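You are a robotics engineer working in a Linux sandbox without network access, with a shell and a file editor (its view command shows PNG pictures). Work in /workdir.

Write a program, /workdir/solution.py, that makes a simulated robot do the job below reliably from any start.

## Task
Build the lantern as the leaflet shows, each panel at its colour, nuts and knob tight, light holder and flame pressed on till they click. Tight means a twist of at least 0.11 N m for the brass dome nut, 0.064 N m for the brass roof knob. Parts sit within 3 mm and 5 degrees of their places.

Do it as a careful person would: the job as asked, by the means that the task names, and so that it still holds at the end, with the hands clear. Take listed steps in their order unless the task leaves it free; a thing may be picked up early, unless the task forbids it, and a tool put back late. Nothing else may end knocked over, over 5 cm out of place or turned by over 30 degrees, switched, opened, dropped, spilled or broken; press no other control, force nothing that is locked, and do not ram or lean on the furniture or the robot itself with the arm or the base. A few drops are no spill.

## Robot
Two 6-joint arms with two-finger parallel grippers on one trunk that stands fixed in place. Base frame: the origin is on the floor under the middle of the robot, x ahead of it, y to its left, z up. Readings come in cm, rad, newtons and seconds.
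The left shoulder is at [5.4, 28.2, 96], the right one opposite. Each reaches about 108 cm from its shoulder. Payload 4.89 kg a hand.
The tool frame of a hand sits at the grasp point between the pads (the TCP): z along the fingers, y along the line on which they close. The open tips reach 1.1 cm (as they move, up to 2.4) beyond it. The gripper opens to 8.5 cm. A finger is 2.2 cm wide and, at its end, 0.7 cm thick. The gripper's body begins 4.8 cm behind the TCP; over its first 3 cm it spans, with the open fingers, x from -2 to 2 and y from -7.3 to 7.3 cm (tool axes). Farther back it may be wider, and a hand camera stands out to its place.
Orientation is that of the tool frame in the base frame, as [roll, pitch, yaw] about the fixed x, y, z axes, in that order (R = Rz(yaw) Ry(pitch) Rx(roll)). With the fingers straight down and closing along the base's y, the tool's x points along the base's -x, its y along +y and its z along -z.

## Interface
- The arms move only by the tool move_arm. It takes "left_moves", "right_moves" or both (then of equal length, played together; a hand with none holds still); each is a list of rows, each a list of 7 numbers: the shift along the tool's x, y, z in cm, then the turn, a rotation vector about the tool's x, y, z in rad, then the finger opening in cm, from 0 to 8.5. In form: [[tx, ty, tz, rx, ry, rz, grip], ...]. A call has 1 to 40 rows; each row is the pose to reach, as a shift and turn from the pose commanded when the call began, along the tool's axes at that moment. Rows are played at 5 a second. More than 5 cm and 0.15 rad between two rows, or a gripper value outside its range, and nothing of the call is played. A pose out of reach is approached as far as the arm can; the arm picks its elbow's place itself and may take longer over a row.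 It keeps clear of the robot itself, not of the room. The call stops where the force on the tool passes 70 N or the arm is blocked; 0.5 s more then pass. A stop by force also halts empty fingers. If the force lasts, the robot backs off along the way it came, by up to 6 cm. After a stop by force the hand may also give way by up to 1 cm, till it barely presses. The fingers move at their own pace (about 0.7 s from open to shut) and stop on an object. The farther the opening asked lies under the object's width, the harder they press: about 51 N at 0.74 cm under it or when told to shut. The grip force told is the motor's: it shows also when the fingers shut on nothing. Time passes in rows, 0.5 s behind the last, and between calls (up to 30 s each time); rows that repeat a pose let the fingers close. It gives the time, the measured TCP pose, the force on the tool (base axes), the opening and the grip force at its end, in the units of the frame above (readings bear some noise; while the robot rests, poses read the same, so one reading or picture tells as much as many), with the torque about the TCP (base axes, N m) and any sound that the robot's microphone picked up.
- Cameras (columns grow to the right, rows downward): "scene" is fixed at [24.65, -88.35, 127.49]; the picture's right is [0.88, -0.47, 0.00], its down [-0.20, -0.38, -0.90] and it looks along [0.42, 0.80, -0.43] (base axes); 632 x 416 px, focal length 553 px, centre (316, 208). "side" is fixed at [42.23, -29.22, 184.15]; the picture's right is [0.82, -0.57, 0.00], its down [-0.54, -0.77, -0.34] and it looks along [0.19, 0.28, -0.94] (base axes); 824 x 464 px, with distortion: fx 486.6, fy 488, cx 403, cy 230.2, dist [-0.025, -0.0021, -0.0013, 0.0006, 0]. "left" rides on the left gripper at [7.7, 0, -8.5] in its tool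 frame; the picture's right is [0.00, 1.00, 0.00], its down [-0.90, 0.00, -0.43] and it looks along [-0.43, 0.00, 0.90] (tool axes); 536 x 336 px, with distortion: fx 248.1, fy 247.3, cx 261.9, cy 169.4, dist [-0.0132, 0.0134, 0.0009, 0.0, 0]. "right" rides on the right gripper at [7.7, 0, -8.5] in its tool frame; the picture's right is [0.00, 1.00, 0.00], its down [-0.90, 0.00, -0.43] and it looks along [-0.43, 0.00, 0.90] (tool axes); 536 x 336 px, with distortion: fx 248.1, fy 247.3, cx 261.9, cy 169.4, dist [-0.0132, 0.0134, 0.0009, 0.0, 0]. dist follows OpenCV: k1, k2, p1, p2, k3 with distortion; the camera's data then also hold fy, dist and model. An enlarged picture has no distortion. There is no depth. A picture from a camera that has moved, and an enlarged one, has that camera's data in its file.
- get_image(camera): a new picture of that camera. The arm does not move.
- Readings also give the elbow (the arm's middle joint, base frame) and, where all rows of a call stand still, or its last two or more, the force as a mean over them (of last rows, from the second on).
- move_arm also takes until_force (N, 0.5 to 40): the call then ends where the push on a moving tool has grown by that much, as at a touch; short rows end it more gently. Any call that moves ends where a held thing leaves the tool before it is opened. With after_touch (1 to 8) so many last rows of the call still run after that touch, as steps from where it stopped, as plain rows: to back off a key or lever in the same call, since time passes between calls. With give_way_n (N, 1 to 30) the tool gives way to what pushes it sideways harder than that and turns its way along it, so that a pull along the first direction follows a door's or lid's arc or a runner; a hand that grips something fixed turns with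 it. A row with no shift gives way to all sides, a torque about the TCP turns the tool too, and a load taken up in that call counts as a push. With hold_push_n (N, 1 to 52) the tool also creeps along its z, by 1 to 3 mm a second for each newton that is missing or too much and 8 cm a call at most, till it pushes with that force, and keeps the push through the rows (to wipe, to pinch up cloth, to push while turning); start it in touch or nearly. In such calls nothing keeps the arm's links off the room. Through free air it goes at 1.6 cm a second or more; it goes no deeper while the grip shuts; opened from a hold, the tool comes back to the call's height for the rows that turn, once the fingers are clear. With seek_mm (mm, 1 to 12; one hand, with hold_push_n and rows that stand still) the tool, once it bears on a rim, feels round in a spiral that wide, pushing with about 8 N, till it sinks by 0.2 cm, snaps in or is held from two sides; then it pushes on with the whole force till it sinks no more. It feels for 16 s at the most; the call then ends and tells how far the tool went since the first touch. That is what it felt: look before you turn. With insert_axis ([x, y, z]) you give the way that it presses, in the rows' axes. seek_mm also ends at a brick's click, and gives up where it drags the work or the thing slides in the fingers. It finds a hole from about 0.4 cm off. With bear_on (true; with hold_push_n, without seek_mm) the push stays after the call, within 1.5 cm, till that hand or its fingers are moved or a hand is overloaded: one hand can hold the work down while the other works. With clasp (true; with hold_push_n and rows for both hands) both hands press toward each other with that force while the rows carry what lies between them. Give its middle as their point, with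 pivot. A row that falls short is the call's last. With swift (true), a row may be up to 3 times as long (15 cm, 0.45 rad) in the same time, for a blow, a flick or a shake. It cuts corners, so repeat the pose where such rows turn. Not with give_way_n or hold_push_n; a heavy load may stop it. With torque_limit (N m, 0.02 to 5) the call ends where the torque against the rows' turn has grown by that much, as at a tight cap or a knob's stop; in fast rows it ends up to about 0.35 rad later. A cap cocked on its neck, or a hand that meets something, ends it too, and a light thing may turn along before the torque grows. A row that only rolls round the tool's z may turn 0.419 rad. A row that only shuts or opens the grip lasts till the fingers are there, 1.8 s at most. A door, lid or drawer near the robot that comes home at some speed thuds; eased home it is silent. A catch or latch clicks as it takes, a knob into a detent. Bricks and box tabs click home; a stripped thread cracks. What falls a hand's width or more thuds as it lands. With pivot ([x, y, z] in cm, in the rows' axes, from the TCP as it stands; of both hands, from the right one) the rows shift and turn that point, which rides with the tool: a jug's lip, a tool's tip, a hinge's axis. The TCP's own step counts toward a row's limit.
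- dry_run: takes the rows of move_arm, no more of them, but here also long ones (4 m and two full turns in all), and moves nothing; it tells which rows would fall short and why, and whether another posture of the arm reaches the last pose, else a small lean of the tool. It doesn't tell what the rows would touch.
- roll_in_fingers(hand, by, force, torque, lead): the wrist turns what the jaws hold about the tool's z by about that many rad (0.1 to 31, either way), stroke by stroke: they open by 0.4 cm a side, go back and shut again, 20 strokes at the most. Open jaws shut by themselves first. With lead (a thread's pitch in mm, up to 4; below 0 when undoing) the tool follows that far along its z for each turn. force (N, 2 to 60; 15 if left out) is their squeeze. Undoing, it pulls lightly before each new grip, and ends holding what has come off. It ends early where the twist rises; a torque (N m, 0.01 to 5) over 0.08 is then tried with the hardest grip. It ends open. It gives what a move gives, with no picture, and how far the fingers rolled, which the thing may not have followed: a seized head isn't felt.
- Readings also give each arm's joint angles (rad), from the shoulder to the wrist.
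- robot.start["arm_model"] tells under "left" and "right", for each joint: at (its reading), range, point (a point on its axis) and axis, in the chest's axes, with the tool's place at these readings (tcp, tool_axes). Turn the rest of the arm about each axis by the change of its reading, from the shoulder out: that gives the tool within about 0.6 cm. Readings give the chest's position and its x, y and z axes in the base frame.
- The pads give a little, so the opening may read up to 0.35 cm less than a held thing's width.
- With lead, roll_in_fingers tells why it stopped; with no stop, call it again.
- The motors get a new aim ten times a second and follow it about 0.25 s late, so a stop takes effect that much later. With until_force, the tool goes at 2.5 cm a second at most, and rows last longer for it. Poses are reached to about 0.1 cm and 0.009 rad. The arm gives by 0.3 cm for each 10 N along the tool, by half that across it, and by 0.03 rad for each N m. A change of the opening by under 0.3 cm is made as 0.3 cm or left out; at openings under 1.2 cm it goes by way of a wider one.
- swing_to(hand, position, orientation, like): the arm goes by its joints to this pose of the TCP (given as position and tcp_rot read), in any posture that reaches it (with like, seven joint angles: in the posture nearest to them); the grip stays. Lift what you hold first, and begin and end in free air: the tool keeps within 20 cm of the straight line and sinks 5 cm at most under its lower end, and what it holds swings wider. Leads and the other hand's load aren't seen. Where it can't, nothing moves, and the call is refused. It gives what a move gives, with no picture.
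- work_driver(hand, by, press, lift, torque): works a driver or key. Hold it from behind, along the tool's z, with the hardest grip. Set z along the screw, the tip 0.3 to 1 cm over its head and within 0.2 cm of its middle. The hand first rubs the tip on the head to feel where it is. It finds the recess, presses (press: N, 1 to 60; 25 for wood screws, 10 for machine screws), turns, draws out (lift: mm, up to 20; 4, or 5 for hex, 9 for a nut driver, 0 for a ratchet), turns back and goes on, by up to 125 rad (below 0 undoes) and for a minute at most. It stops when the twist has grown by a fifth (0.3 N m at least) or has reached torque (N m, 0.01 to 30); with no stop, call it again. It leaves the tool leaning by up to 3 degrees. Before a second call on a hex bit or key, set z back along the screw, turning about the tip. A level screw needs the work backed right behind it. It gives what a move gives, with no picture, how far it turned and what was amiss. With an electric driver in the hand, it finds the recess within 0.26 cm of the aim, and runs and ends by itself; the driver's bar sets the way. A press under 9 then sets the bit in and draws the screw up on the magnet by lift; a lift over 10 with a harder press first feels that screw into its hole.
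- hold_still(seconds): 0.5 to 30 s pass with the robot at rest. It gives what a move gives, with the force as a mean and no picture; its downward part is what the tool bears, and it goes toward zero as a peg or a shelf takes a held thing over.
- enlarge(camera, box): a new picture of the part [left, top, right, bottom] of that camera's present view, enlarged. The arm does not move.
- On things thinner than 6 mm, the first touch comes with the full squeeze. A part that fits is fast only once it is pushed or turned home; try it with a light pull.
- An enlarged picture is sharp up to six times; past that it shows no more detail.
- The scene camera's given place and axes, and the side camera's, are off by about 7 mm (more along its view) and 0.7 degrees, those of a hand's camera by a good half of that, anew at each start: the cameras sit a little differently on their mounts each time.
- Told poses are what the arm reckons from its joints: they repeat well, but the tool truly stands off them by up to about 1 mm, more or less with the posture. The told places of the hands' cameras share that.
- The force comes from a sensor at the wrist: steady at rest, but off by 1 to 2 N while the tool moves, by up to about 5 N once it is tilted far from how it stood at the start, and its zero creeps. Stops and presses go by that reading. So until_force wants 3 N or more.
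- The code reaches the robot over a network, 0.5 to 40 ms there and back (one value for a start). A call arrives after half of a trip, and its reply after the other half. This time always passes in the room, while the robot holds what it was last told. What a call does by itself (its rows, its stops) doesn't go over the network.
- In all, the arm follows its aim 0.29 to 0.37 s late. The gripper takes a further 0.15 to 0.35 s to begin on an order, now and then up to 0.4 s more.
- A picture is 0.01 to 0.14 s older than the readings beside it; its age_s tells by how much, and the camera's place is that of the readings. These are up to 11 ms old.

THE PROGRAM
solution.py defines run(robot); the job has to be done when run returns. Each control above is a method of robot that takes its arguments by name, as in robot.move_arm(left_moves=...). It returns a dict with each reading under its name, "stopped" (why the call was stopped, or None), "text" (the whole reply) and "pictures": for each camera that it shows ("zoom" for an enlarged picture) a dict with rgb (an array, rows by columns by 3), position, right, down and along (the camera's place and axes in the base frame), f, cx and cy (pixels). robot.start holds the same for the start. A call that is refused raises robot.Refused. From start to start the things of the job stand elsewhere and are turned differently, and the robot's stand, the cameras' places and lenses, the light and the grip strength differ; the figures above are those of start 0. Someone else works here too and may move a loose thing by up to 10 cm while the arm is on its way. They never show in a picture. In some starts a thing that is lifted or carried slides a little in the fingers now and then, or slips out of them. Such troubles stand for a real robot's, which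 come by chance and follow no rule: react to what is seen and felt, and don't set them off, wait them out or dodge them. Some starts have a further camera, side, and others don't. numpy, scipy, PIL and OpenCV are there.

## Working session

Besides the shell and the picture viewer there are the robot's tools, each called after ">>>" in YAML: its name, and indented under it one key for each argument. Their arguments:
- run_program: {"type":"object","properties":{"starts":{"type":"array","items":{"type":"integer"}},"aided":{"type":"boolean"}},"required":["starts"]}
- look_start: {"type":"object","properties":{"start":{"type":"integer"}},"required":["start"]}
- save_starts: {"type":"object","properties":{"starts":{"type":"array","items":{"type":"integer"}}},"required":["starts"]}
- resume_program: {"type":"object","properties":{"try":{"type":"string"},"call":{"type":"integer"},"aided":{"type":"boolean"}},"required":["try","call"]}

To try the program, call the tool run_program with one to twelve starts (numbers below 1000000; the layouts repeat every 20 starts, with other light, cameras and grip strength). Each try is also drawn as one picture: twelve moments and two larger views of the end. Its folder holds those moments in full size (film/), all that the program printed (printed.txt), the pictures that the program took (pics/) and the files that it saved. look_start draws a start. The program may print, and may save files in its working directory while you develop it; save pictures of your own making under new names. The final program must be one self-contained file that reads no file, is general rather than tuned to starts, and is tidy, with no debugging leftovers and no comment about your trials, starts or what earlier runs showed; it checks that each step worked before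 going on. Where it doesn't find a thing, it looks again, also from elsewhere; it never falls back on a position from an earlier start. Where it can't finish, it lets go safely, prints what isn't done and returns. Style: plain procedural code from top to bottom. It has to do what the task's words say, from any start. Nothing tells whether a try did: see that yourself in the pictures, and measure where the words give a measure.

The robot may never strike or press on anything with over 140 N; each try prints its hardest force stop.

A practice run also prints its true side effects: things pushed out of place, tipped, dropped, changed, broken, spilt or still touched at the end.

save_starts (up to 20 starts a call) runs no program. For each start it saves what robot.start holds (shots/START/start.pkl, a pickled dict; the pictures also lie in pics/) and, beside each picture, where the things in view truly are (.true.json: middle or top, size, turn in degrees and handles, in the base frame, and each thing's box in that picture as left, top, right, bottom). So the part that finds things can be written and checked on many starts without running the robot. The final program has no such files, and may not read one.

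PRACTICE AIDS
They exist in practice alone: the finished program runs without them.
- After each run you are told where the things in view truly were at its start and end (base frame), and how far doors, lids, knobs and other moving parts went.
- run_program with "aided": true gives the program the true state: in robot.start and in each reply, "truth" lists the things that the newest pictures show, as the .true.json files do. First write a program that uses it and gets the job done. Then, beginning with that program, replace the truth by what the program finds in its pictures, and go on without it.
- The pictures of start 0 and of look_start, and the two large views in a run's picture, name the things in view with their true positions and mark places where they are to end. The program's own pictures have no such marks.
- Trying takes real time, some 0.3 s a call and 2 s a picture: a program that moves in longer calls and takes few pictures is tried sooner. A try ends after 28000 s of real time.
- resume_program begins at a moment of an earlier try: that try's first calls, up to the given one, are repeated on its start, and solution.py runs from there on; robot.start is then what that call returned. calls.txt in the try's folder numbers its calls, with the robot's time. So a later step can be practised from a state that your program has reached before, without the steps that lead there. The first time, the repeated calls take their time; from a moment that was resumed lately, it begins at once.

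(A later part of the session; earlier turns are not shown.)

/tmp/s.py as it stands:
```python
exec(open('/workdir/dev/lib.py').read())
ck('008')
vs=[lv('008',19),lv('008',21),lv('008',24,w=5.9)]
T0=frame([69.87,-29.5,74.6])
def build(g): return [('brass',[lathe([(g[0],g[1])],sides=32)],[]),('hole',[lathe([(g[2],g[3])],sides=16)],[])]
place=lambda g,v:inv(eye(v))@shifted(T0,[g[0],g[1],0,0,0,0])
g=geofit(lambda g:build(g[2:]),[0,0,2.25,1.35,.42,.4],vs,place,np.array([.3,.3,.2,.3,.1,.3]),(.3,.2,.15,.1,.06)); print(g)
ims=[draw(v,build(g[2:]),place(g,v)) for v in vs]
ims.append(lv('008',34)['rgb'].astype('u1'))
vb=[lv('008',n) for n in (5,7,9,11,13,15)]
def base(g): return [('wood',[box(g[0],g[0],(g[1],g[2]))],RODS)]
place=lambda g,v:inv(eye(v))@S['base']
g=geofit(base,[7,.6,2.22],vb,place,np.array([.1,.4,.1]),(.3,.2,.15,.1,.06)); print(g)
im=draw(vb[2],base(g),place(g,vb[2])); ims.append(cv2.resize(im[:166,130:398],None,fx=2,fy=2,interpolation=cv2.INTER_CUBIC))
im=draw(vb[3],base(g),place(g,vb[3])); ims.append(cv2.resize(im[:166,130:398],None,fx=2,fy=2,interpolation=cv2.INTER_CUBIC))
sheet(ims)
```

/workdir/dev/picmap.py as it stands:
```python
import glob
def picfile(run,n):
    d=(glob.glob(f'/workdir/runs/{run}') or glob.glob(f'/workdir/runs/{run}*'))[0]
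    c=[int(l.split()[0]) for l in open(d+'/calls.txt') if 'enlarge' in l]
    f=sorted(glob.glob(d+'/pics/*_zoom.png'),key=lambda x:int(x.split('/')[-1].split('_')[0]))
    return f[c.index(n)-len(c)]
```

```bash
cd /workdir && cat src/steps.py
```

```text
# ---------------------------------------------------------------- the lantern

def on_base(z, xy=(0, 0, 0), yaw=0.0):
    return S['base'] @ frame(xy + z * UP, rz(yaw))


def post_place(a, z=BASE_FLOOR):
    """Pose of the post that is turned by a on the base, so that its grooves face its neighbours."""
    return on_base(z, rz(a) @ (-5, 5, 0), a)


def all_round(T, turns):
    return [T @ M for M in standing(turns)]


def record(kind, T):
    S['done'].append((kind, inv(S['base']) @ T))
    S['built'] += [apply(inv(S['base']) @ T, piece) for piece in pieces_of(kind)]


def sight(wanted, hand='right'):
    """Measures things on the lantern, given as (kind, expected pose), from opposite sides. Gives None for what is not there."""
    targets = [(apply(T, POST_HEIGHT * UP), 2.2) if kind == 'post' else (middle(kind, T), size_of(kind) + 0.8) for kind, T in wanted]
    over = np.mean([point for point, _ in targets], 0)
    ahead = bearing(over - S['shoulder', hand])
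    views = []
    for yaw in sorted((ahead + 1.4, ahead - 1.7), key=lambda a: abs(wrap(a - bearing(-S['aim', hand][:3, 0])))):
        travel(hand, above(hand, raised(down(over, yaw), 6)), grip=None if S['held', hand] else 8.5)
        views.append([look(hand, point, radius) for point, radius in targets])
    found = []
    for (kind, T), pair in zip(wanted, zip(*views)):
        share, T = measure(kind, T, list(pair), FIRM if kind != 'post' else (0.3, 0.3, 0.15, 0.004, 0.004, 0.08))
        found.append(None if share < 0.27 else by_notches(T, pair) if kind == 'post' else T)
    return found


def refined(*wanted, hand='right'):
    """The poses of things on the lantern: as they are seen, or else as they are expected."""
    return [T if P is None else P for (_, T), P in zip(wanted, sight(wanted, hand))]


def rod_tops(corners):
    return [T[:3, 3] for T in refined(*[('rod', on_base(ROD_TOP, c)) for c in corners])]


def landmark():
    """The part that shows best where the lantern stands, and its height."""
    return ('top', POST_TOP) if any(kind == 'frame' for kind, _ in S['done']) else ('base', 0.0)


def find_lantern():
    """Measures anew where the lantern stands. Returns how far it has moved."""
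    (kind, z), before = landmark(), S['base']
    T, = sight([(kind, on_base(z))])
    if T is None:
        quality, T, _ = examine(kind, on_base(z), 11)
        T, = refined((kind, T if quality > 0.75 else on_base(z)))
    yaw = bearing(before[:3, 0])
    S['base'] = frame(vec(*T[:2, 3], before[2, 3]), rz(yaw + wrap(bearing(T[:3, 0]) - yaw, QUARTER)))
    return max(norm(apply(S['base'], c) - apply(before, c)) for c in CORNERS)


def seems_unmoved(hand):
    kind, z = landmark()
    share, T = measure(kind, on_base(z), [look(hand, on_base(z)[:3, 3], 10)], FIRM)
    return share > 0.27 and norm((T - on_base(z))[:2, 3]) < 0.4


def was_left_at(T):
    """Whether the part in question last left the fingers about over T."""
    return S['last'] is not None and not carrier() and norm((S['last'] - T)[:2, 3]) < 4


def is_there(kind, T, leeway=0.33):
    """Looks whether the part that last left the fingers sits at T."""
    P = sight([(kind, T)])[0] if was_left_at(T) else None
    if P is None:
        return False
    miss = middle(kind, P) - middle(kind, T)
    square = kind not in ('post', 'frame', 'roof') or abs(wrap(bearing(P[:3, 0]) - bearing(T[:3, 0]))) < 0.3
    return square and norm(miss[:2]) < 0.45 and abs(miss[2]) < leeway and P[2, 2] > 0.997


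def handiest(poses, width, hand='right'):
    """Of these tool poses, the one that leaves the hand and its wrist the most room."""
    tall = obstacles()
    poses = [G for G in poses if reachable(hand, G)]
    if not poses:
        raise Trouble('the hand cannot get to the place on the lantern')
    return min(poses, key=lambda G: abs(posture(hand, G)[2]) - 0.3 * posture(hand, G)[0] - 3 * min(clearance(hand, G, width, tall), 2.5))


def hover(goals):
    """Brings the load to whichever of these poses, just over its seat, suits the hand best. Returns the tool's pose."""
    hand = carrier()
    kind, H = S['held', hand][0], check_hold(hand)
    G = handiest([raised(T @ inv(H), 2.5) for T in goals], opening(hand) + 1.2, hand)
    travel(hand, above(hand, G))
    if kind != 'frame' and not seems_unmoved(hand):
        if find_lantern() > 0.3:
            raise Trouble('the lantern has been moved')
        travel(hand, above(hand, G))
    G = bring(hand, raised(G, -2.5) @ H)
    if not is_ready(hand, *S['held', hand], goals):
        raise Trouble('the %s has slid in the fingers' % kind)
    short = lower(hand, 2.5)
    return raised(G, short + 0.4) if short > 0.2 else G


def enter(G, depth, push=3.0):
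    """Lowers the load from G by depth. Where it lands on a rim, it pecks at places further and further round."""
    hand = carrier()
    kind, H = S['held', hand]
    spread, twist = (0.6 if kind in SIDES else 1, 1, 1), 0.007 * (kind in ('frame', 'roof', *SIDES))
    for k in range(25):
        there = G @ H @ frame(0.06 * k ** 0.5 * level(2.4 * k) * spread, rz(twist * wrap(k, 3))) @ inv(H)
        go(hand, at_height(S['aim', hand], G[2, 3]), there)
        settle(hand, there)
        if lower(hand, S['aim', hand][2, 3] - G[2, 3] + depth, push, 0.12) < 0.2:
            return
    raise Trouble('the %s does not go in' % kind)


def seat(T, inward=0.0):
    """Lowers the load until it rests, which should be at the height of T. If it stops short, it is wiggled."""
    hand = carrier()
    kind, H = S['held', hand]

    def left():
        return (tcp(hand) @ H)[2, 3] - T[2, 3]

    if left() > 2.0:
        lower(hand, left() - 1.5, 8.0, 0.45)
    towards = inward * unit((S['base'][:3, 3] - tcp(hand)[:3, 3]) * (1, 1, 0) + 1e-9)
    for twist in (0.0, 0.04, -0.08, 0.04):
        play(hand, [shifted(S['aim', hand], np.r_[towards + 0.1 * UP, 0, 0, twist * (kind == 'post')])] * 2)
        lower(hand, left() + 0.6, 5.0, 0.15)
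        if left() < 0.25:
            break
    if left() > 1.0 + 0.25 * np.ptp(corners_of(kind)[:, 2]):
        raise Trouble('the %s does not go down to its place' % kind)


def leave(kind, T):
    let_go('right')
    if not is_there(kind, T):
        raise Trouble('the %s does not sit at its place' % kind)


def press(T, width, pushes, turns=4):
    """Presses on the point T with the fingertips, harder and harder, till it clicks. Returns how far above T they end."""
    G = handiest([P @ tips_at((0, 0, 0), 0, 0, width) for P in all_round(T, turns)], width)
    travel('right', raised(G, 4.0), grip=width)
    settle('right', raised(G, 4.0))
    touched = lower('right', S['aim', 'right'][2, 3] - G[2, 3] + 0.6, 5.0, 0.2) > 0.2
    for push in pushes:
        if touched and tcp('right')[2, 3] - G[2, 3] > -1.4 and not S['clicked']:
            yielding = frame(0.015 * force('right') * (1, 1, 0)) @ S['aim', 'right']
            play('right', [yielding] * 10, hold_push_n=push)
    high = tcp('right')[2, 3] - G[2, 3]
    ease('right')
    if width:
        set_fingers('right', 1.6)       # lest they hold what has come between them
    go('right', raised(S['aim', 'right'], 2.0))
    return high


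def click_home(kind, T, top, width):
    if not S['clicked']:
        press(raised(T, top), width, (12, 22, 32, 42, 50))
    if not (S['clicked'] and is_there(kind, T)):
        raise Trouble('the %s does not click home' % kind)
    record(kind, T)


def put_holder():
    if not (S['clicked'] or is_there('holder', on_base(BASE_FLOOR + 0.1))):
        find_lantern()
        goals = all_round(on_base(2.8), 24)
        fetch('holder', goals)
        enter(hover(goals), 0.75, 10.0)
        lower('right', 0.8, 4.0, 0.15)
        let_go('right')
    click_home('holder', on_base(BASE_FLOOR), 0.5, 1.3)


def draw_near():
    """Slides the lantern, by the holder, as far as it takes for the right hand to reach over all four rods."""
    tops = [down(on_base(ROD_TOP + 13.5, c)[:3, 3]) for c in CORNERS]
    way = next((d for d in np.arange(0, 9, 0.5) if all(posture('right', frame((-d, 0, 0)) @ T)[0] > 0.7 for T in tops)), 9)
    if way > 0.5:
        width, height = GRIPS['holder']
        G = handiest([on_base(BASE_FLOOR) @ tips_at(height * UP, a, 0, width) for a in SIDES.values()], width + 1.2)
        travel('right', raised(G, 2.0), grip=width + 1.2)
        if lower('right', 2.0) > 0.3:
            raise Trouble('something is in the way of the fingers at the holder')
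        set_fingers('right', 0.0)
        go('right', frame((-way, 0, 0)) @ S['aim', 'right'], step=0.4)
        S['base'] = frame((-way, 0, 0)) @ S['base']
        set_fingers('right', width + 1.2)
        find_lantern()


def put_light():
    if not is_there('light', on_base(2.3)):
        goals = all_round(raised(flatten(*refined(('holder', on_base(BASE_FLOOR)))), 1.8), 24)
        fetch('light', goals)
        enter(hover(goals), 0.95)
        lower('right', 0.9, 4.0, 0.15)
        leave('light', on_base(2.3))
    record('light', on_base(2.3))


def put_flame():
    T = flatten(*refined(('light', on_base(2.3))))
    if not (S['clicked'] or is_there('flame', on_base(4.85))):
        goals = all_round(raised(T, 3.45), 24)
        fetch('flame', goals)
        enter(hover(goals), 0.85, 10.0)
        lower('right', 0.7, 4.0, 0.15)
        let_go('right')
    click_home('flame', frame(vec(*T[:2, 3], on_base(4.68)[2, 3]), S['base'][:3, :3]), 2.05, 0.7)


def put_post(a):
    if not is_there('post', post_place(a)):
        goals = [frame(rod_tops([rz(a) @ (-5, 5, 0)])[0] + 0.4 * UP, post_place(a)[:3, :3])]
        fetch('post', goals)
        enter(hover(goals), 1.2)
        seat(post_place(a), 0.05)
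        leave('post', post_place(a))
    record('post', post_place(a))


def grooves(hand, a):
    """The poses of a panel just over the grooves on the side that faces a. Each hand measures them for itself."""
    posts = refined(('post', post_place(a - QUARTER)), ('post', post_place(a + np.pi)), hand=hand)
    ends = apply(posts[0], (0.85, 0, POST_HEIGHT)), apply(posts[1], (0, -0.85, POST_HEIGHT))
    return all_round(frame((ends[0] + ends[1]) / 2 + 0.4 * UP, rz(bearing(ends[0] - ends[1]) - QUARTER)), 2)


def put_panel(colour):
    a = SIDES[colour]
    place = on_base(BASE_FLOOR, 5 * level(a), a)
    if not was_left_at(place):
        hands = [carrier()] if carrier() else [hand for hand in ('right', 'left') if posture(hand, down(place[:3, 3] + 20 * UP))[0] > -10]
        goals = {hand: grooves(hand, a) for hand in hands}
        fetch(colour, goals[hands[0]])
        enter(hover(goals.get(carrier()) or grooves(carrier(), a)), 1.2)
        seat(place)
        let_go(carrier())
    elif not is_there(colour, place, 0.6):
        S['last'] = frame(4.5 * level(bearing(place[:3, 0]))) @ place
        raise Trouble('the %s panel is not in its grooves' % colour)
    if abs(press(raised(place, PANEL_HEIGHT), 0.0, (10,), 2)) > 0.33:
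        S['last'] = frame(4.5 * level(bearing(place[:3, 0]))) @ place
        raise Trouble('the %s panel does not sit at its place' % colour)
    record(colour, place)


def square_posts():
    """Turns back any post that the panels have twisted, holding it by the strip of its top that is outside them."""
    for _ in range(3):
        find_lantern()
        posts = zip(SIDES.values(), refined(*[('post', post_place(a)) for a in SIDES.values()]))
        twisted = [(a, T) for a, T in posts if abs(wrap(bearing(T[:3, 0]) - bearing(post_place(a)[:3, 0]), QUARTER)) > 0.045]
        if not twisted:
            return
        for a, T in twisted:
            square = frame(T[:3, 3], post_place(a)[:3, :3])
            G = handiest([square @ tips_at((*xy, POST_HEIGHT - 1.0), yaw + b, 0, 2.2)
                          for xy, yaw in (((0, 1.55), QUARTER), ((-1.55, 0), 0)) for b in (0, np.pi)], 3.0)
            travel('right', raised(G, 3.5), grip=3.0)
            settle('right', raised(G, 3.5))
            if lower('right', 3.5) < 0.3:
                set_fingers('right', 2.0)
                set_fingers('right', 3.0)


def put_frame():
    if not is_there('frame', on_base(POST_TOP)):
        tops = np.array(rod_tops(CORNERS))
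        arms = (tops - tops.mean(0)) @ (1, 1j, 0) / (np.array(CORNERS) @ (1, 1j, 0))
        goals = all_round(frame(tops.mean(0) + 0.4 * UP, rz(np.angle(arms.mean()))), 4)
        fetch('frame', goals)
        enter(hover(goals), 1.2)
        seat(on_base(POST_TOP))
        leave('frame', on_base(POST_TOP))
    record('frame', on_base(POST_TOP))


def screw_on(kind, T, top, torque):
    """Sets a nut or knob on the thread that ends at top, and turns it down to T until it is tight."""
    width, height = GRIPS[kind]
    seated = frame(vec(*top[:2], T[2, 3])) @ tips_at((height + 0.05) * UP, 0, 0, width)
    if is_there(kind, raised(T, 0.25), 0.5):
        G = handiest([shifted(seated, (0, 0, 0.25, 0, 0, a)) for a in np.arange(12) * np.pi / 6], width + 1.2)
        travel('right', raised(G, 2.5), grip=width + 1.2)
        lower('right', 2.5)
    else:
        goals = all_round(frame(top + 0.4 * UP), 12)
        fetch(kind, goals)
        settle('right', hover(goals))
        lower('right', 1.6, 3.0, 0.1)
        part_with('right')
    for _ in range(7):
        before = tcp('right')
        reply = note(S['robot'].roll_in_fingers(hand='right', by=13, force=15, torque=torque, lead=0.8))
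        S['aim', 'right'], S['grip', 'right'] = tcp('right'), opening('right')
        if reply['stopped']:
            break
        lower('right', tcp('right')[2, 3] - max(before[2, 3] - 0.16, seated[2, 3]), 3.0, 0.1)
        settle('right', before)
    if 'torque asked for' not in (reply['stopped'] or '') or not is_there(kind, T):
        raise Trouble('the %s does not go tight' % kind)
    record(kind, T)


def put_nut(corner):
    screw_on('nut', on_base(FRAME_TOP, corner), rod_tops([corner])[0], 0.16)


def put_roof():
    if not is_there('roof', on_base(ROOF_FOOT)):
        goals = all_round(raised(flatten(*refined(('frame', on_base(POST_TOP)))), 1.4), 4)
        fetch('roof', goals)
        enter(hover(goals), 0.95)
        seat(on_base(ROOF_FOOT))
        leave('roof', on_base(ROOF_FOOT))
    record('roof', on_base(ROOF_FOOT))


def put_knob():
    screw_on('knob', on_base(ROOF_FOOT + 3.96), refined(('roof', on_base(ROOF_FOOT)))[0][:3, 3] + 4.85 * UP, 0.1)


# ---------------------------------------------------------------- the job

def back_off():
    """Opens empty fingers and lifts the hands. If both are empty, the lantern is measured anew, as it may have been pushed."""
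    for hand in ('right', 'left'):
        if not S['held', hand] and S['grip', hand] < opening(hand) + 0.1:
            let_go(hand)
        go(hand, above(hand, S['aim', hand]))
    if 'leaflet' in S and not carrier():
        find_lantern()


def persist(step, *arguments):
    """Does a step. When it goes wrong, the hands back off and it begins again from where things now are."""
    S.update(last=None, failed=[], clicked=False)
    troubles = []
    while len(troubles) < 12 and sum('not to be found' in trouble for trouble in troubles) < 2:
        S['attempt'] = len(troubles)
        try:
            if troubles:
                back_off()
            return step(*arguments)
        except (Trouble, S['robot'].Refused) as trouble:
            troubles.append(str(trouble))
    raise Trouble(troubles[-1])


def get_bearings():
    S['base'] = calibrate('right', 'base')
    S['leaflet'] = S['base'][:3, 3] + (14.5, 0, 0)
    take_stock(survey(*lookouts('roof')[0]), ['roof'])
    calibrate('left', 'post', S['base'][2, 3] + TRAY - TABLE)
    take_stock(survey(*lookouts('post')[0]), ['post', *SIDES])


def stand_clear():
    """Puts down whatever a hand still holds, and takes both hands away from the lantern."""
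    if carrier() and S['width', carrier()] > 8:
        hand_over(carrier(), [])
    if carrier():
        set_down(carrier())
    park('left')
    park('right')


JOB = [('finding the base', get_bearings), ('light holder', put_holder), ('drawing the base near', draw_near),
       ('tea light', put_light), ('flame', put_flame),
       *[('post', put_post, a) for a in (-QUARTER, np.pi, 0.0, QUARTER)],
       *[(colour + ' panel', put_panel, colour) for colour in ('blue', 'yellow', 'pink', 'green')],
       ('squaring the posts', square_posts), ('top frame', put_frame),
       *[('nut', put_nut, CORNERS[k]) for k in (0, 3, 1, 2)], ('roof', put_roof), ('knob', put_knob)]


def run(robot):
    begin(robot)
    for number, (_, step, *arguments) in enumerate(JOB):
        try:
            persist(step, *arguments)
        except Trouble as trouble:
            print('Stopped: %s. Not done: %s.' % (trouble, ', '.join(name for name, *_ in JOB[number:])))
            break
    else:
        print('The lantern is built.')
    try:
        persist(stand_clear)
    except Trouble as trouble:
        print('The hands could not be taken away: %s.' % trouble)
```

```bash
cd /workdir && cat src/detect.py src/parts.py
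```

```text
# ---------------------------------------------------------------- finding parts in a picture

def paint(shape, polygons):
    mask = np.zeros(shape, np.uint8)
    for uv in polygons:
        cv2.fillConvexPoly(mask, np.round(uv[hull(uv)] * 8).astype(np.int32), 1, shift=3)
    return mask


def seen(view, points):
    """Pixels of these points, and which of them are in the picture and not behind a finger."""
    if 'open' not in view:
        view['open'] = 1 - paint(view['rgb'].shape[:2], [to_pixels(view, piece) for piece in view['fingers']])
        view['open'][[0, -1]] = view['open'][:, [0, -1]] = 0
    uv = project(view, points)
    return uv, sample(view['open'], np.clip(uv, -9, 9999))


def ground(centre, half, grain, z):
    """A level grid of points; columns run along x and rows along y."""
    n = int(half / grain)
    x, y = np.meshgrid(*[c + grain * np.arange(-n, n + 1) for c in centre[:2]])
    return np.dstack([x, y, np.full_like(x, z)])


def table_grey(views):
    """The tints of the bare table, which is the lighter of the common greys in front of the robot."""
    values = []
    for view in views:
        uv, valid = seen(view, ground((72, view['told'][1, 3]), 16, 0.5, TABLE))
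        values.append(sample(tints(view), uv)[valid > 0])
    values = np.concatenate(values)
    tint = np.zeros(2)
    for spread in (0.2, 0.1, 0.06):
        greys = values[np.linalg.norm(values[:, 1:] - tint, axis=1) < spread]
        tint = np.median(greys[:, 1:], 0)
    return np.float32([np.percentile(greys[:, 0], 75), *tint])


def silhouette_scores(view, kind, poses, half):
    """How well the part's silhouette in each of these poses suits the view, for shifts of up to half."""
    grain, lens, centre = GRAIN[kind], eye(view)[:3, 3], middle(kind, poses[0])
    z, n = centre[2], int(half / grain)
    nothing = np.zeros((len(poses), 2 * n + 1, 2 * n + 1), np.float32)

    def flat(piece, T):
        ray = apply(T, piece) - lens
        return (lens[:2] + ray[:, :2] * (z - lens[2]) / np.minimum(ray[:, 2:], -1.0) - centre[:2]) / grain

    extent = np.concatenate([flat(corners_of(kind), T) for T in poses])
    if np.abs(extent).max() > 150:
        return nothing
    low = np.floor(extent.min(0)) - 6
    width, height = (np.ceil(extent.max(0)) + 7 - low).astype(int)
    x, y = np.meshgrid(centre[0] + grain * (low[0] + np.arange(-n, width + n)), centre[1] + grain * (low[1] + np.arange(-n, height + n)))
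    uv, valid = seen(view, np.dstack([x, y, np.full_like(x, z)]))
    valid = valid.astype(np.float32)
    layers = []
    for surface, pieces, _ in MODELS[kind]:
        if surface != 'hole':
            value, suits = (sample(image, uv) for image in likeness(view, surface))
            layers.append((pieces, [valid, valid * value, valid * value ** 2, valid * suits]))
    if layers[0][1][3].sum() * grain ** 2 < 0.15 * size_of(kind) ** 2:
        return nothing

    def means(planes, mask):
        count, *sums = (cv2.matchTemplate(plane, mask.astype(np.float32), cv2.TM_CCORR) for plane in planes)
        return count / max(mask.sum(), 1), *(total / np.maximum(count, 1) for total in sums)

    def score(T, pieces, planes):
        body = paint((height, width), [flat(piece, T) - low for piece in pieces])
        ring = cv2.dilate(body, cv2.getStructuringElement(cv2.MORPH_ELLIPSE, (9, 9))) - body
        (in_view, a, a2, suits), (ring_in_view, b, b2) = means(planes, body), means(planes[:3], ring)
        scatter = np.sqrt(np.maximum(2 * (a2 + b2) - (a + b) ** 2, 0) + 0.3 ** 2)
        return (a - b) / scatter * ramp(suits, 0.1, 0.7) * ramp(np.minimum(in_view, ring_in_view), 0.3, 0.85)

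    return np.array([np.mean([score(T, *layer) for layer in layers], 0) for T in poses], np.float32)


def match(views, kind, rests, p, half):
    """Tries the part in each of these rests, with its middle within half of over p. Returns the best (score, pose) pairs."""
    poses = [frame(p - middle(kind, T) * (1, 1, 0)) @ T for T in rests]
    scores = np.mean([silhouette_scores(view, kind, poses, half) for view in views], 0)
    best, which, n = scores.max(0), scores.argmax(0), len(scores[0]) // 2
    peaks = np.argwhere((best == cv2.dilate(best, np.ones((7, 7), np.uint8))) & (best > 0.25))
    found = [(float(best[i, j]), frame(GRAIN[kind] * vec(j - n, i - n, 0)) @ poses[which[i, j]]) for i, j in peaks]
    return sorted(found, key=lambda f: -f[0])


def detect(view, kind, rests, centre, radius):
    """Where, within radius of centre and on its level, the view seems to show this part; the likeliest first."""
    cell = 8.0 if GRAIN[kind] < 0.25 else 12.0
    cells = ground(centre, radius + cell / 2, cell, centre[2])
    found = [f for c in cells[seen(view, cells)[1] > 0] for f in match([view], kind, rests, c, cell / 2 + 0.5)]
    kept = []
    for score, T in sorted(found, key=lambda f: -f[0]):
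        if all(norm(middle(kind, T) - middle(kind, other)) > 10 * GRAIN[kind] for _, other in kept):
            kept.append((score, T))
    return kept


def measure(kind, guess, views, spread, reaches=(0.4, 0.25, 0.15, 0.08, 0.05)):
    """Refines a part's pose; spread gives the expected shifts and turns about its middle. Returns (share, pose)."""
    pivot = frame(middle(kind, guess))
    rest = inv(pivot) @ guess
    model = [(surface, pieces, covers + S['built'] * (kind == 'base')) for surface, pieces, covers in MODELS[kind]]
    x, share = fit(model, lambda x, view: inv(eye(view)) @ shifted(pivot, x) @ rest, spread, views, reaches)
    return share, shifted(pivot, x) @ rest


def by_notches(T, views):
    """A post's pose, turned by quarters so that its grooves are where its top shows notches."""
    patch, notches, weights = box(0.1, 0.08, (POST_HEIGHT, POST_HEIGHT)), [], []
    spots = np.array([turned(patch + (1.05 if k % 2 else 0.85, 0, 0), k * QUARTER / 2) for k in range(8)])
    for view in views:
        shade = sample(tints(view), project(view, apply(T, spots))).mean(1)
        notches.append(np.minimum(0.5, np.linalg.norm(shade[::2] - np.median(shade[1::2], 0), axis=1)))
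        behind = bearing(-apply(inv(T), eye(view)[:3, 3]))      # a rod may hide the side that is turned away
        weights.append(0.02 + (np.abs(wrap(np.arange(4) * QUARTER - behind)) > 0.55))
    notch = np.average(notches, 0, weights)
    return T @ frame(R=rz(QUARTER * np.argmax(notch + np.roll(notch, 1))))


def shows_bore(T, views):
    """Whether what seems a standing nut has its bore upward, which is a deeper gold than the face round it."""
    def gold(view, radii):
        return np.median(sample(channel(view, 'brass'), project(view, apply(T, lathe([(r, 1.8) for r in radii], sides=12))[None])))

    return np.mean([gold(view, (0.08, 0.2)) - gold(view, (0.45, 0.6)) for view in views]) > 0.12


def by_strip(colour, T, views):
    """A fallen panel's pose, turned end for end if need be, so that its black strip is at the foot."""
    def evidence(P):
        shades = []
        for view in views:
            facing = unit(eye(view)[:3, 3] - P[:3, 3]) @ P[:3, 0]
            uv, valid = seen(view, apply(P, [[(np.copysign(0.15, facing), y, STRIP_HEIGHT / 2) for y in np.arange(-3.5, 4)]]))
            shades += list(sample(tints(view) - S['grey', view['camera']], uv)[(valid > 0) & (abs(facing) > 0.15), 0])
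        return 0.15 * P[2, 2] - (np.median(shades) if shades else -0.6)

    return max(T, turned_over(colour, T), key=evidence)


def agreement(kind, T, views):
    """How well the part's silhouette at T is filled with its colour, and free of it around."""
    return float(np.mean([max(0.0, silhouette_scores(view, kind, [T], GRAIN[kind] * 1.1).max()) for view in views]))


def room(view, centre, half, own=None):
    """A function that gives, for points near centre, the distance to anything in the view that is not bare top."""
    grain = half / 80
    grid = ground(centre, half, grain, centre[2])
    uv, valid = seen(view, grid)
    light, u, v = cv2.split(sample(tints(view) - S['grey', view['camera']], uv))
    taken = (np.hypot(u, v) > 0.17) | (light > 0.3) | (valid == 0)
    if own is not None:
        mine = paint(view['open'].shape, [project(view, apply(own[1], piece)) for piece in pieces_of(own[0])])
        taken &= cv2.dilate(sample(mine, uv), np.ones((5, 5), np.uint8)) == 0
    taken = cv2.morphologyEx(taken.astype(np.uint8), cv2.MORPH_OPEN, np.ones((2, 2), np.uint8))
    taken |= paint(taken.shape, [(piece - grid[0, 0])[:, :2] / grain for piece in S['things'].values()])      # some are too grey to show
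    distance = cv2.distanceTransform(1 - taken, cv2.DIST_L2, 5) - cv2.distanceTransform(taken, cv2.DIST_L2, 5)
    return lambda points: grain * sample(distance, (points[None, :, :2] - grid[0, 0, :2]) / grain)[0]


# ---------------------------------------------------------------- the parts
# A model is a list of (surface, convex pieces, pieces that hide them); z runs up from the part's foot.

TABLE, TRAY = 74.0, 74.6                                    # about where things stand
GROUND = (TABLE + TRAY) / 2
BASE_FLOOR, ROD_TOP, POST_HEIGHT, PANEL_HEIGHT, STRIP_HEIGHT = 1.8, 15.7, 12.0, 11.9, 0.9
POST_TOP = BASE_FLOOR + POST_HEIGHT
FRAME_TOP = POST_TOP + 1.0
ROOF_FOOT = FRAME_TOP - 0.74
CORNERS = [vec(5, 5, 0), vec(5, -5, 0), vec(-5, 5, 0), vec(-5, -5, 0)]
SIDES = {'blue': 0.0, 'pink': QUARTER, 'yellow': np.pi, 'green': -QUARTER}      # where each colour's tab faces
RODS = [lathe([(0.3, BASE_FLOOR), (0.3, ROD_TOP)], c, 8) for c in CORNERS]


def turned(piece, a):
    return piece @ rz(a).T


RIM = [turned(box((6.2, 7.0), 7.0, (0.4, 2.25)), a) for a in SIDES.values()]


def standing(turns=1, span=2 * np.pi):
    return [frame(R=rz(a)) for a in np.arange(turns) * span / turns]


def part_models():
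    tab = np.r_[box((6.22, 7.03), 2.0, (2.25, 2.25)), box((7.03, 7.03), 2.0, (1.5, 1.5))]
    top = (POST_HEIGHT, POST_HEIGHT)
    notches = [box((0.5, 1.3), 0.3, top), box(0.3, (-1.3, -0.5), top)]
    models = {
        'base': [('wood', [box(7, 7, (0.4, 2.22))], RODS)] + [(c, [turned(tab, a)], RODS) for c, a in SIDES.items()],
        'holder': [('brass', [lathe([(2.26, 1.3)])], []), ('hole', [lathe([(0.47, 0.3)], sides=16)], [])],
        'light': [('white', [lathe([(1.9, 0), (1.9, 2.3), (1.82, 2.38)])], [])],
        'flame': [('orange', [lathe([(0.62, 0), (0.62, 0.85), (0.65, 1.25), (0.4, 2.0), (0.05, 2.6)], sides=16)], [])],
        'rod': [('steel', [lathe([(0.26, -1.2), (0.26, -0.06), (0.205, 0)], sides=24)], [lathe([(0.4, -1.5), (0.4, -1.0)], sides=8)])],
        'post': [('wood', [box(1.1, 1.1, (0, POST_HEIGHT))], notches),
                 ('hole', [lathe([(0.32, POST_HEIGHT)], sides=16), box((0.59, 1.1), 0.21, top),
                           box(0.21, (-1.1, -0.59), top)], [box((1, 1.3), 0.4, top), box(0.4, (-1.3, -1), top)])],
        'top': [('wood', [box(7, 7, (0, 1))], [])],
        'frame': [('wood', [turned(box((3.19, 7), (-7, 3.19), (0, 1)), a) for a in SIDES.values()], []),
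                  ('hole', [lathe([(0.35, 1)], c, 16) for c in CORNERS], [])],
        'nut': [('brass', [lathe([(0.876, 0), (0.876, 1.15), (0.75, 1.52), (0.4, 1.72), (0.05, 1.8)], sides=24)], [])],
        'roof': [('black', [np.r_[box(3.69, 3.69, (0.74, 0.98)), box(1.18, 1.18, (2.75, 2.75))],
                            box(1.18, 1.18, (2.75, 3.96))], [])],
        'knob': [('brass', [lathe([(0.76, 0), (0.76, 1.06)], sides=24),
                            lathe([(0.7, 1.15), (1.1, 1.5), (1.1, 2.4), (0.9, 2.7), (0.55, 2.85)], sides=24)], [])]}
    models.update({colour: [(colour, [box(0.15, 4.3, (STRIP_HEIGHT, PANEL_HEIGHT))], [])] for colour in SIDES})
    return models


MODELS = part_models()
UNSEEN = {'holder': [lathe([(2.25, 0), (2.25, 1.38)])], 'roof': [box(3.1, 3.1, (0, 0.74)), lathe([(0.28, 3.96), (0.28, 4.85)], sides=8)],
          'light': [lathe([(0.25, 2.38), (0.25, 3.05)], sides=8)],
          **dict.fromkeys(SIDES, [box(0.15, 4.3, (0, STRIP_HEIGHT))])}      # pieces whose outline is of no use


def pieces_of(kind):
    return [piece for _, pieces, _ in MODELS[kind] for piece in pieces] + UNSEEN.get(kind, [])


def corners_of(kind):
    return np.concatenate(pieces_of(kind))


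def middle(kind, T):
    points = corners_of(kind)
    return apply(T, (points.min(0) + points.max(0)) / 2)


def size_of(kind):
    return norm(np.ptp(corners_of(kind), axis=0)) / 2


def lowest(kind, T):
    return apply(T, corners_of(kind))[:, 2].min()


def turned_over(kind, T):
    """The pose, end for end, in which the part shows about the same outline as at T."""
    z = np.concatenate(MODELS[kind][0][1])[:, 2]
    return T @ frame((z.min() + z.max()) * UP, np.diag([1.0, -1.0, -1.0]))


def lying(kind, tilts=(0.0,), turns=16, span=2 * np.pi, spin=0.0):
    """Poses of a part on its side, its head raised by each of the tilts."""
    tipped = [rot([0, QUARTER - tilt, 0]) @ rot([spin, 0, 0]) for tilt in tilts]
    return [T @ frame(-(corners_of(kind) @ R.T)[:, 2].min() * UP, R) for R in tipped for T in standing(turns, span)]


# How parts are laid out, how else they may lie after a fall, and how they may lean on something.
STANDING = {'base': standing(36), 'top': standing(12, QUARTER), 'frame': standing(12, QUARTER), 'post': standing(6, QUARTER),
            'roof': standing(9, QUARTER), **{kind: standing() for kind in ('holder', 'light', 'flame', 'nut', 'knob')},
            **{colour: [frame(R=rz(QUARTER)) @ T for T in standing(24, np.pi)] for colour in SIDES}}
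LYING = {'flame': lying('flame', [-0.1]), 'nut': lying('nut', turns=12), 'knob': lying('knob', [0.19])}
FALLEN = {'light': lying('light', (0, -1.22), 12), 'post': lying('post', [0], 20, np.pi), 'roof': lying('roof', [-0.75], 24),
          'knob': lying('knob', [-QUARTER], 1), **{colour: lying(colour, [0], 20, np.pi) for colour in SIDES}}
PROPPED = {'post': lying('post', (0.25, 0.5, 0.8, 1.1, 1.35), 32),
           **{colour: [T for spin in (0, QUARTER) for T in lying(colour, (0.3, 0.6, 0.9, 1.25), 30, spin=spin)] for colour in SIDES}}
GRAIN = {'base': 0.35, 'top': 0.3, 'frame': 0.25, 'roof': 0.3, 'holder': 0.2, 'light': 0.2, 'post': 0.2, 'nut': 0.12,
         'knob': 0.12, 'flame': 0.12, **dict.fromkeys(SIDES, 0.3)}      # the detail at which each part is searched for
```

>>> save_starts:
  starts: [0]

```text
shots/0: start.pkl, pics/000_scene.true.json, pics/000_right.true.json, pics/000_left.true.json, pics/000_side.true.json
```

```bash
cd /workdir && cat build.sh && cat dev/m3.py && cat dev/ed.py && ls -lt | head -20 && nproc
```

```text
#!/bin/bash
# build.sh [dev main file]
cd /workdir; SRC="src/core.py src/motion.py src/vision.py src/parts.py src/detect.py src/handle.py src/steps.py"
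if [ -n "$1" ]; then cat $SRC dev/wrap.py $1 > solution.py; else cat $SRC > solution.py; fi
python3 -m py_compile solution.py && (python3 -m pyflakes solution.py 2>/dev/null | head; wc -l solution.py)

NAMES='prep holder near light flame post0 post1 post2 post3 blue yellow pink green square frame nut0 nut1 nut2 nut3 roof knob'.split()
def job(first,last='knob',skip=(),most=900):
    for name,(_,step,*a) in list(zip(NAMES,JOB))[NAMES.index(first):NAMES.index(last)+1]:
        if name in skip: continue
        CAP[1]=S['now']['time']+most
        try: persist(globals()[step.__name__],*a)
        except (Trouble,StepUp) as e:
            print('GAVE UP',name,e); L('GAVE UP',name,e); CAP[1]=S['now']['time']+300
            if name in('prep','post0','post1','post2','post3','frame'): break
            if name=='holder': skip=(*skip,'near','light','flame')
            if name=='light': skip=(*skip,'flame')
            if name=='roof': skip=(*skip,'knob')
            try: persist(stand_clear)
            except (Trouble,StepUp): break
        checkpoint(name)
    CAP[1]=1e9
    persist(stand_clear)
def main(robot):
    begin(robot)
    INJECT['rnd'].seed(int(np.asarray(robot.start['pictures']['scene']['rgb'],float).sum()))
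    INJECT['p']={'panel':1,'post':.4,'flame':.5,'light':.6,'holder':.6}; CAP[0]=3800
    job('prep','green',most=650)
def sub(f,a,b,n=1):
    p='/workdir/'+(f if '/' in f else 'src/%s.py'%f); s=open(p).read()
    assert s.count(a)>=1,('missing',f,a[:70])
    assert n==0 or s.count(a)==n,('count',s.count(a),a[:70])
    open(p,'w').write(s.replace(a,b))
def redo(f,start,end,b):
    p='/workdir/'+(f if '/' in f else 'src/%s.py'%f); s=open(p).read()
    i=s.index(start); j=s.index(end,i+1) if end else len(s)
    open(p,'w').write(s[:i]+b+s[j:])
total 220
-rwxr-xr-x  1 agent agent   265 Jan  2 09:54 pl.sh
-rw-r--r--  1 agent agent   788 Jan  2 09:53 lastex.py
drwxr-xr-x  2 agent agent  4096 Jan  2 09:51 dev
drwxr-xr-x 88 agent agent  4096 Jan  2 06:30 runs
drwxr-xr-x  2 agent agent  4096 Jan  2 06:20 __pycache__
-rw-r--r--  1 agent agent 97911 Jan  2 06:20 solution.py
-rw-r--r--  1 agent agent   673 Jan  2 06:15 pecks.py
-rw-r--r--  1 agent agent  6883 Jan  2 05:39 smoke.py
drwxr-xr-x  2 agent agent  4096 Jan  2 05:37 src
-rw-r--r--  1 agent agent  1063 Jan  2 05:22 drops.py
-rw-r--r--  1 agent agent  1216 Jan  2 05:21 nutlog.py
drwxr-xr-x  5 agent agent  4096 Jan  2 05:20 old
-rw-r--r--  1 agent agent   759 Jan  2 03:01 resume.py
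-rw-r--r--  1 agent agent   873 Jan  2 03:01 show.py
-rw-r--r--  1 agent agent  1205 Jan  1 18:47 lg.py
-rwxr-xr-x  1 agent agent   353 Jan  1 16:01 build.sh
-rw-r--r--  1 agent agent   624 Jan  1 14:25 mont.py
-rw-r--r--  1 agent agent 30010 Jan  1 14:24 tab.txt
2
```

```bash
cd /workdir && cat src/vision.py dev/lib.py
```

```text
# ---------------------------------------------------------------- pictures and outline fitting

def as_view(camera, picture):
    axes = np.array([picture['right'], picture['down'], picture['along']], float).T
    told = frame(picture['position'], Rotation.from_matrix(axes).as_matrix())
    return {'camera': camera, 'told': told, 'f': picture['f'], 'centre': vec(picture['cx'], picture['cy']) - 0.5,
            'rgb': np.asarray(picture['rgb'], np.float32)}


def look(hand, target=None, radius=None, past_load=True):
    """A picture from a hand's camera: all of its view, or enlarged to show this radius round the target."""
    lens = S['lens', hand]
    height, width = lens['rgb'].shape[:2]
    window = [0, 0, width, height]
    if target is not None:
        q = apply(inv(tcp(hand) @ S['mount', hand] @ S['fix', hand]), target)
        half = np.clip(radius * lens['f'] / max(q[2], 1.0), height / 12, height / 2) * vec(width / height, 1)
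        middle = np.clip(to_pixels(lens, q), half, (width, height) - half)
        window = [int(round(c)) for c in (*(middle - half), *(middle + half))]
    view = as_view(hand, S['robot'].enlarge(camera=hand, box=window)['pictures']['zoom'])
    view['tool'] = view['told'] @ inv(S['mount', hand])
    hiding = finger_shapes(opening(hand))
    if past_load and S['held', hand]:
        kind, H = S['held', hand]
        hiding += [apply(H, piece) for piece in pieces_of(kind)]
    view['fingers'] = [apply(inv(eye(view)) @ view['tool'], piece) for piece in hiding]
    return view


def eye(view):
    """True pose of the camera that took this view."""
    return view['told'] @ S['fix', view['camera']]


def to_pixels(view, q):
    return q[..., :2] / np.maximum(q[..., 2:], 0.5) * view['f'] + view['centre']


def project(view, p):
    return to_pixels(view, apply(inv(eye(view)), p))


def on_level(view, uv, z):
    """Where the rays through these pixels meet the level plane at height z."""
    E = eye(view)
    xy = (np.asarray(uv, float) - view['centre']) / view['f']
    ray = np.concatenate([xy, np.ones_like(xy[..., :1])], -1) @ E[:3, :3].T
    return E[:3, 3] + ray * ((z - E[2, 3]) / np.minimum(ray[..., 2:], -1e-3))


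HUES = {'wood': (44, 14, 0.11), 'orange': (65, 5, 0.3), 'brass': (75, 11, 0.22), 'yellow': (76, 12, 0.15),
        'green': (115, 28, 0.1), 'pink': (-5, 18, 0.1), 'blue': (-155, 35, 0.08)}     # hue, its spread, least strength


def ramp(x, low, high):
    return np.clip((x - low) / (high - low), 0, 1)


def tints(view):
    """Log brightness and two log colour ratios of each pixel."""
    r, g, b = cv2.split(np.log(cv2.GaussianBlur(view['rgb'], (0, 0), 0.8) + 10))
    return cv2.merge([(r + g + b) / 3, r - g, g - b])


def likeness(view, surface):
    """Two pictures: one in which this kind of surface is higher than its surroundings, and where the colour suits it."""
    if surface not in view:
        light, u, v = cv2.split(tints(view) - S['grey', view['camera']])
        colour = np.hypot(u, v)
        if surface in ('white', 'black'):
            view[surface] = light * (1.2 if surface == 'white' else -2.0), ramp(colour, 0.3, 0.15)
        else:
            hue, width, faint = HUES[surface]
            off = np.abs(wrap(np.degrees(np.arctan2(v, u)) - hue, 360))
            bright = ramp(light + (2 * u + v) / 3, -0.4, -0.05) if surface == 'orange' else 1.0
            suits = ramp(colour, faint, 2 * faint) * ramp(off, width + min(width, 7), width) * bright
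            view[surface] = suits, suits
    return view[surface]


def channel(view, surface):
    """A picture in which the edges of this kind of surface show as steps."""
    if 'edges' not in view:
        r, g, b = cv2.split(cv2.GaussianBlur(view['rgb'], (0, 0), 0.8))
        light = 0.5 * np.log((r + g + b) / 3 + 12)
        warm, gold = (r - b) / (r + b + 16), (g - b) / (g + b + 16)
        view['edges'] = {'black': -light, 'hole': -light, 'wood': warm, 'brass': gold, 'orange': gold,
                         'any': cv2.merge([light, warm, gold])}
    return view['edges'].get(surface, view['edges']['any'])


def sample(image, uv):
    uv = np.asarray(uv, np.float32)
    return cv2.remap(image, uv[..., 0], uv[..., 1], cv2.INTER_LINEAR, borderMode=cv2.BORDER_REPLICATE)


def hull(uv):
    return cv2.convexHull(uv.astype(np.float32), returnPoints=False)[:, 0]


def inside(polygon, uv, margin):
    edge = np.roll(polygon, -1, 0) - polygon
    normal = np.c_[edge[:, 1], -edge[:, 0]] / (np.linalg.norm(edge, axis=1)[:, None] + 1e-9)
    return (uv @ normal.T - (polygon * normal).sum(1)).max(1) < margin


def outline(view, pieces, covers, T, spacing=4.0):
    """Points, in the part's frame, along the visible outline of convex pieces, with their outward picture normals."""
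    def polygon(vertices):
        uv = to_pixels(view, apply(T, vertices))
        order = hull(uv)
        return vertices[order], uv[order], apply(T, vertices[order])[:, 2]

    shapes = [polygon(p) for p in pieces]
    masks = [polygon(p)[1] for p in covers]
    height, width = view['rgb'].shape[:2]
    points, normals = [np.zeros((0, 3))], [np.zeros((0, 2))]
    for i, (P, uv, depth) in enumerate(shapes):
        edge = np.roll(uv, -1, 0) - uv
        length = np.linalg.norm(edge, axis=1) + 1e-9
        end = np.cumsum(length)
        s = np.arange(spacing / 2, end[-1], max(spacing, end[-1] / 300))
        k = np.searchsorted(end, s)
        t = (1 - (end[k] - s) / length[k])[:, None]
        j = (k + 1) % len(P)
        at = uv[k] + t * edge[k]
        t = t * depth[k, None] / (t * depth[k, None] + (1 - t) * depth[j, None])
        keep = (at > 4).all(1) & (at < (width - 5, height - 5)).all(1)
        for other in masks + [shape[1] for n, shape in enumerate(shapes) if n != i]:
            keep &= ~inside(other, at, 2.0)
        points.append((P[k] + t * (P[j] - P[k]))[keep])
        normals.append((np.c_[edge[k, 1], -edge[k, 0]] / length[k, None])[keep])
    return np.concatenate(points), np.concatenate(normals)


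def edge_profiles(view, name, uv, normals, reach):
    """Strength of the step from inside to outside, at each offset along each normal."""
    stride = max(1.0, reach / 14)
    t = np.arange(-np.ceil(reach / stride) - 2, np.ceil(reach / stride) + 3) * stride
    line = uv[:, None] + normals[:, None] * t[None, :, None]
    side = 1.3 * normals[:, None, ::-1] * (1, -1)
    value = sum(sample(channel(view, name), line + k * side) for k in (-1, 0, 1)) / 3
    step = (value[:, :-4] + 2 * value[:, 1:-3] - 2 * value[:, 3:-1] - value[:, 4:]) / 3
    return t[2:-2], np.linalg.norm(step, axis=2) if step.ndim == 3 else step


def edge_offsets(view, name, uv, normals, reach):
    t, step = edge_profiles(view, name, uv, normals, reach)
    k = np.argmax((np.maximum(step, 0) ** 0.7 * np.exp(-(t / reach) ** 2))[:, 1:-1], 1) + 1
    rows = np.arange(len(k))
    for _ in range(2):
        k = np.clip(k + np.argmax([step[rows, k + d] for d in (-1, 0, 1)], 0) - 1, 1, len(t) - 2)
    a, b, c = (step[rows, k + d] for d in (-1, 0, 1))
    peak = (b >= a) & (b >= c)
    return t[k] + np.clip((a - c) / (2 * np.minimum(a - 2 * b + c, -1e-6)), -0.5, 0.5) * (t[1] - t[0]), b * peak


def fit(model, place, spread, views, reaches=(0.4, 0.25, 0.15, 0.08, 0.05), x=None):
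    """Fits parameters x, so that the model at place(x, view), in camera axes, lies on the edges in the views.

    spread is how far each parameter is expected from zero. Returns x and the share of the outline that lies on an edge.
    """
    spread = np.asarray(spread, float)
    x = np.zeros(len(spread)) if x is None else np.array(x, float)
    share = 0.0
    for reach in reaches:
        J, miss, weight, tolerance = [], [], [], []
        for view in views:
            T = place(x, view)
            nudged = [place(x + 1e-4 * e, view) for e in np.eye(len(x))]
            hands = [apply(inv(T), cover) for cover in view.get('fingers', [])]
            for name, pieces, covers in model:
                P, N = outline(view, pieces, covers + hands, T)
                if len(P) < 3:
                    continue
                q = apply(T, P)
                uv = to_pixels(view, q)
                scale = view['f'] / np.median(q[:, 2])
                offset, strength = edge_offsets(view, name, uv, N, max(3.0, reach * scale))
                J.append(np.stack([((to_pixels(view, apply(M, P)) - uv) * N).sum(1) / 1e-4 for M in nudged], 1) / scale)
                miss.append(offset / scale)
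                weight.append(np.clip((strength - 0.02) / 0.08, 0, 1))
                tolerance.append(np.full(len(P), max(0.025, 1.2 / scale)))
        if not J:
            return x, 0.0
        J, miss, weight, tolerance = map(np.concatenate, (J, miss, weight, tolerance))
        dx = np.zeros(len(x))
        for width in np.geomspace(reach, reach / 5, 6):
            w = weight / (1 + ((miss - J @ dx) / np.maximum(width, tolerance / 2)) ** 2) ** 2 / (2 * tolerance) ** 2
            dx = np.linalg.solve(J.T @ (J * w[:, None]) + np.diag(spread ** -2.0), J.T @ (w * miss) - x / spread ** 2)
        x = x + dx
        share = float(np.mean((np.abs(miss - J @ dx) < tolerance) * np.minimum(1, 3 * weight)))
    return x, share
import json,glob,os,pickle,sys
from scipy.optimize import least_squares
for _f in os.environ.get('PARTS','core motion vision parts detect').split():
    exec(open(f'/workdir/src/{_f}.py').read())
np.set_printoptions(suppress=True,linewidth=180,precision=3)
for c in ('left','right','scene','side'): S['fix',c]=np.eye(4); S['grey',c]=np.float32([4.9,-.04,.01])
exec(open('/workdir/dev/picmap.py').read())
def load(run,n,cam):
    f=picfile(run,n) if run>'006' else glob.glob(f'/workdir/runs/{run}*/pics/{n:03d}_*.png')[0]
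    p=json.load(open(f[:-4]+'.json')); p['rgb']=cv2.imread(f)[:,:,::-1].copy()
    return as_view(cam,p)
def draw(view,model,T,up=1):
    im=np.ascontiguousarray(cv2.resize(view['rgb'],None,fx=up,fy=up,interpolation=cv2.INTER_CUBIC).clip(0,255).astype('u1'))
    hands=[apply(inv(T),c) for c in view.get('fingers',[])]
    for name,pieces,covers in model:
        P,N=outline(view,pieces,covers+hands,T)
        for u in (to_pixels(view,apply(T,P))+.5)*up-.5:
            cv2.circle(im,(int(round(u[0]*16)),int(round(u[1]*16))),10,(0,255,255),-1,cv2.LINE_AA,4)
    return im
def sheet(ims,out='/tmp/a.png',cols=3):
    H=max(i.shape[0] for i in ims);W=max(i.shape[1] for i in ims)
    M=np.zeros((H*((len(ims)+cols-1)//cols),W*cols,3),'u1')
    for k,i in enumerate(ims): M[k//cols*H:k//cols*H+i.shape[0],k%cols*W:k%cols*W+i.shape[1]]=i
    cv2.imwrite(out,M[:,:,::-1])
def geofit(build,g0,views,place,gs,reaches=(.25,.15,.1,.06,.05)):
    """joint fit of geometry and pose: build(g)->model, place(g,view)->T"""
    g=np.array(g0,float); g0=g.copy()
    for reach in reaches:
        obs=[]
        for v in views:
            T=place(g,v)
            for k,(name,pieces,covers) in enumerate(build(g)):
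                P,N=outline(v,pieces,covers,T)
                if len(P)<3: continue
                q=apply(T,P);uv=to_pixels(v,q);sc=v['f']/np.median(q[:,2])
                o,s=edge_offsets(v,name,uv,N,max(3,reach*sc)); m=s>0.04
                obs.append((v,k,(uv+N*o[:,None])[m],sc))
        def res(g):
            M=build(g); out=[]
            for v,k,e,sc in obs:
                T=place(g,v); d=[]
                for p in M[k][1]:
                    uv=to_pixels(v,apply(T,p)); pg=uv[hull(uv)]; ed=np.roll(pg,-1,0)-pg
                    n=np.c_[ed[:,1],-ed[:,0]]/(np.linalg.norm(ed,axis=1)[:,None]+1e-9)
                    d.append((e@n.T-(pg*n).sum(1)).max(1))
                out.append(np.min(d,0)/sc/0.02)
            return np.concatenate(out+[(g-g0)/gs])
        r=least_squares(res,g,loss='cauchy',f_scale=max(.5,reach/.1),diff_step=None,max_nfev=15); g=r.x
    print('inl',np.mean(np.abs(r.fun)<1.25).round(2),'med',(np.median(np.abs(r.fun))*.2).round(3),'mm')
    return g
def views(run,s):
    V=pickle.load(open(glob.glob(f'/workdir/runs/{run}_start{s}/views.pkl')[0],'rb'))
    for k,l in V.items():
        if k!='truth':
            for v in l: v['rgb']=v['rgb'].astype('f4')
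    if 'survey' in V: S['grey','right']=table_grey(V['survey']); S['grey','left']=table_grey(V['lsurvey'])
    return V
def true(V,n,k=None):
    l=[frame([*t['centre'][:2],t['foot_top_z'][0]],rz(np.radians(t['yaw']+90))) for t in V['truth'] if n in t['name']]
    return l if k is None else l[k]
def ck(run,name='prep'):
    S.update(pickle.load(open(f'/workdir/runs/{run}/ck_{name}.pkl','rb')))
def lv(run,n,cam='right',w=8.5):
    v=load(run,n,cam); v['tool']=v['told']@inv(S['mount',cam])
    v['fingers']=[apply(inv(eye(v))@v['tool'],p) for p in finger_shapes(w)]; return v
def crop(im,c,r,out=400):
    return cv2.warpAffine(im,np.array([[out/2/r,0,out/2-c[0]*out/2/r],[0,out/2/r,out/2-c[1]*out/2/r]]),(out,out),flags=cv2.INTER_CUBIC)
```

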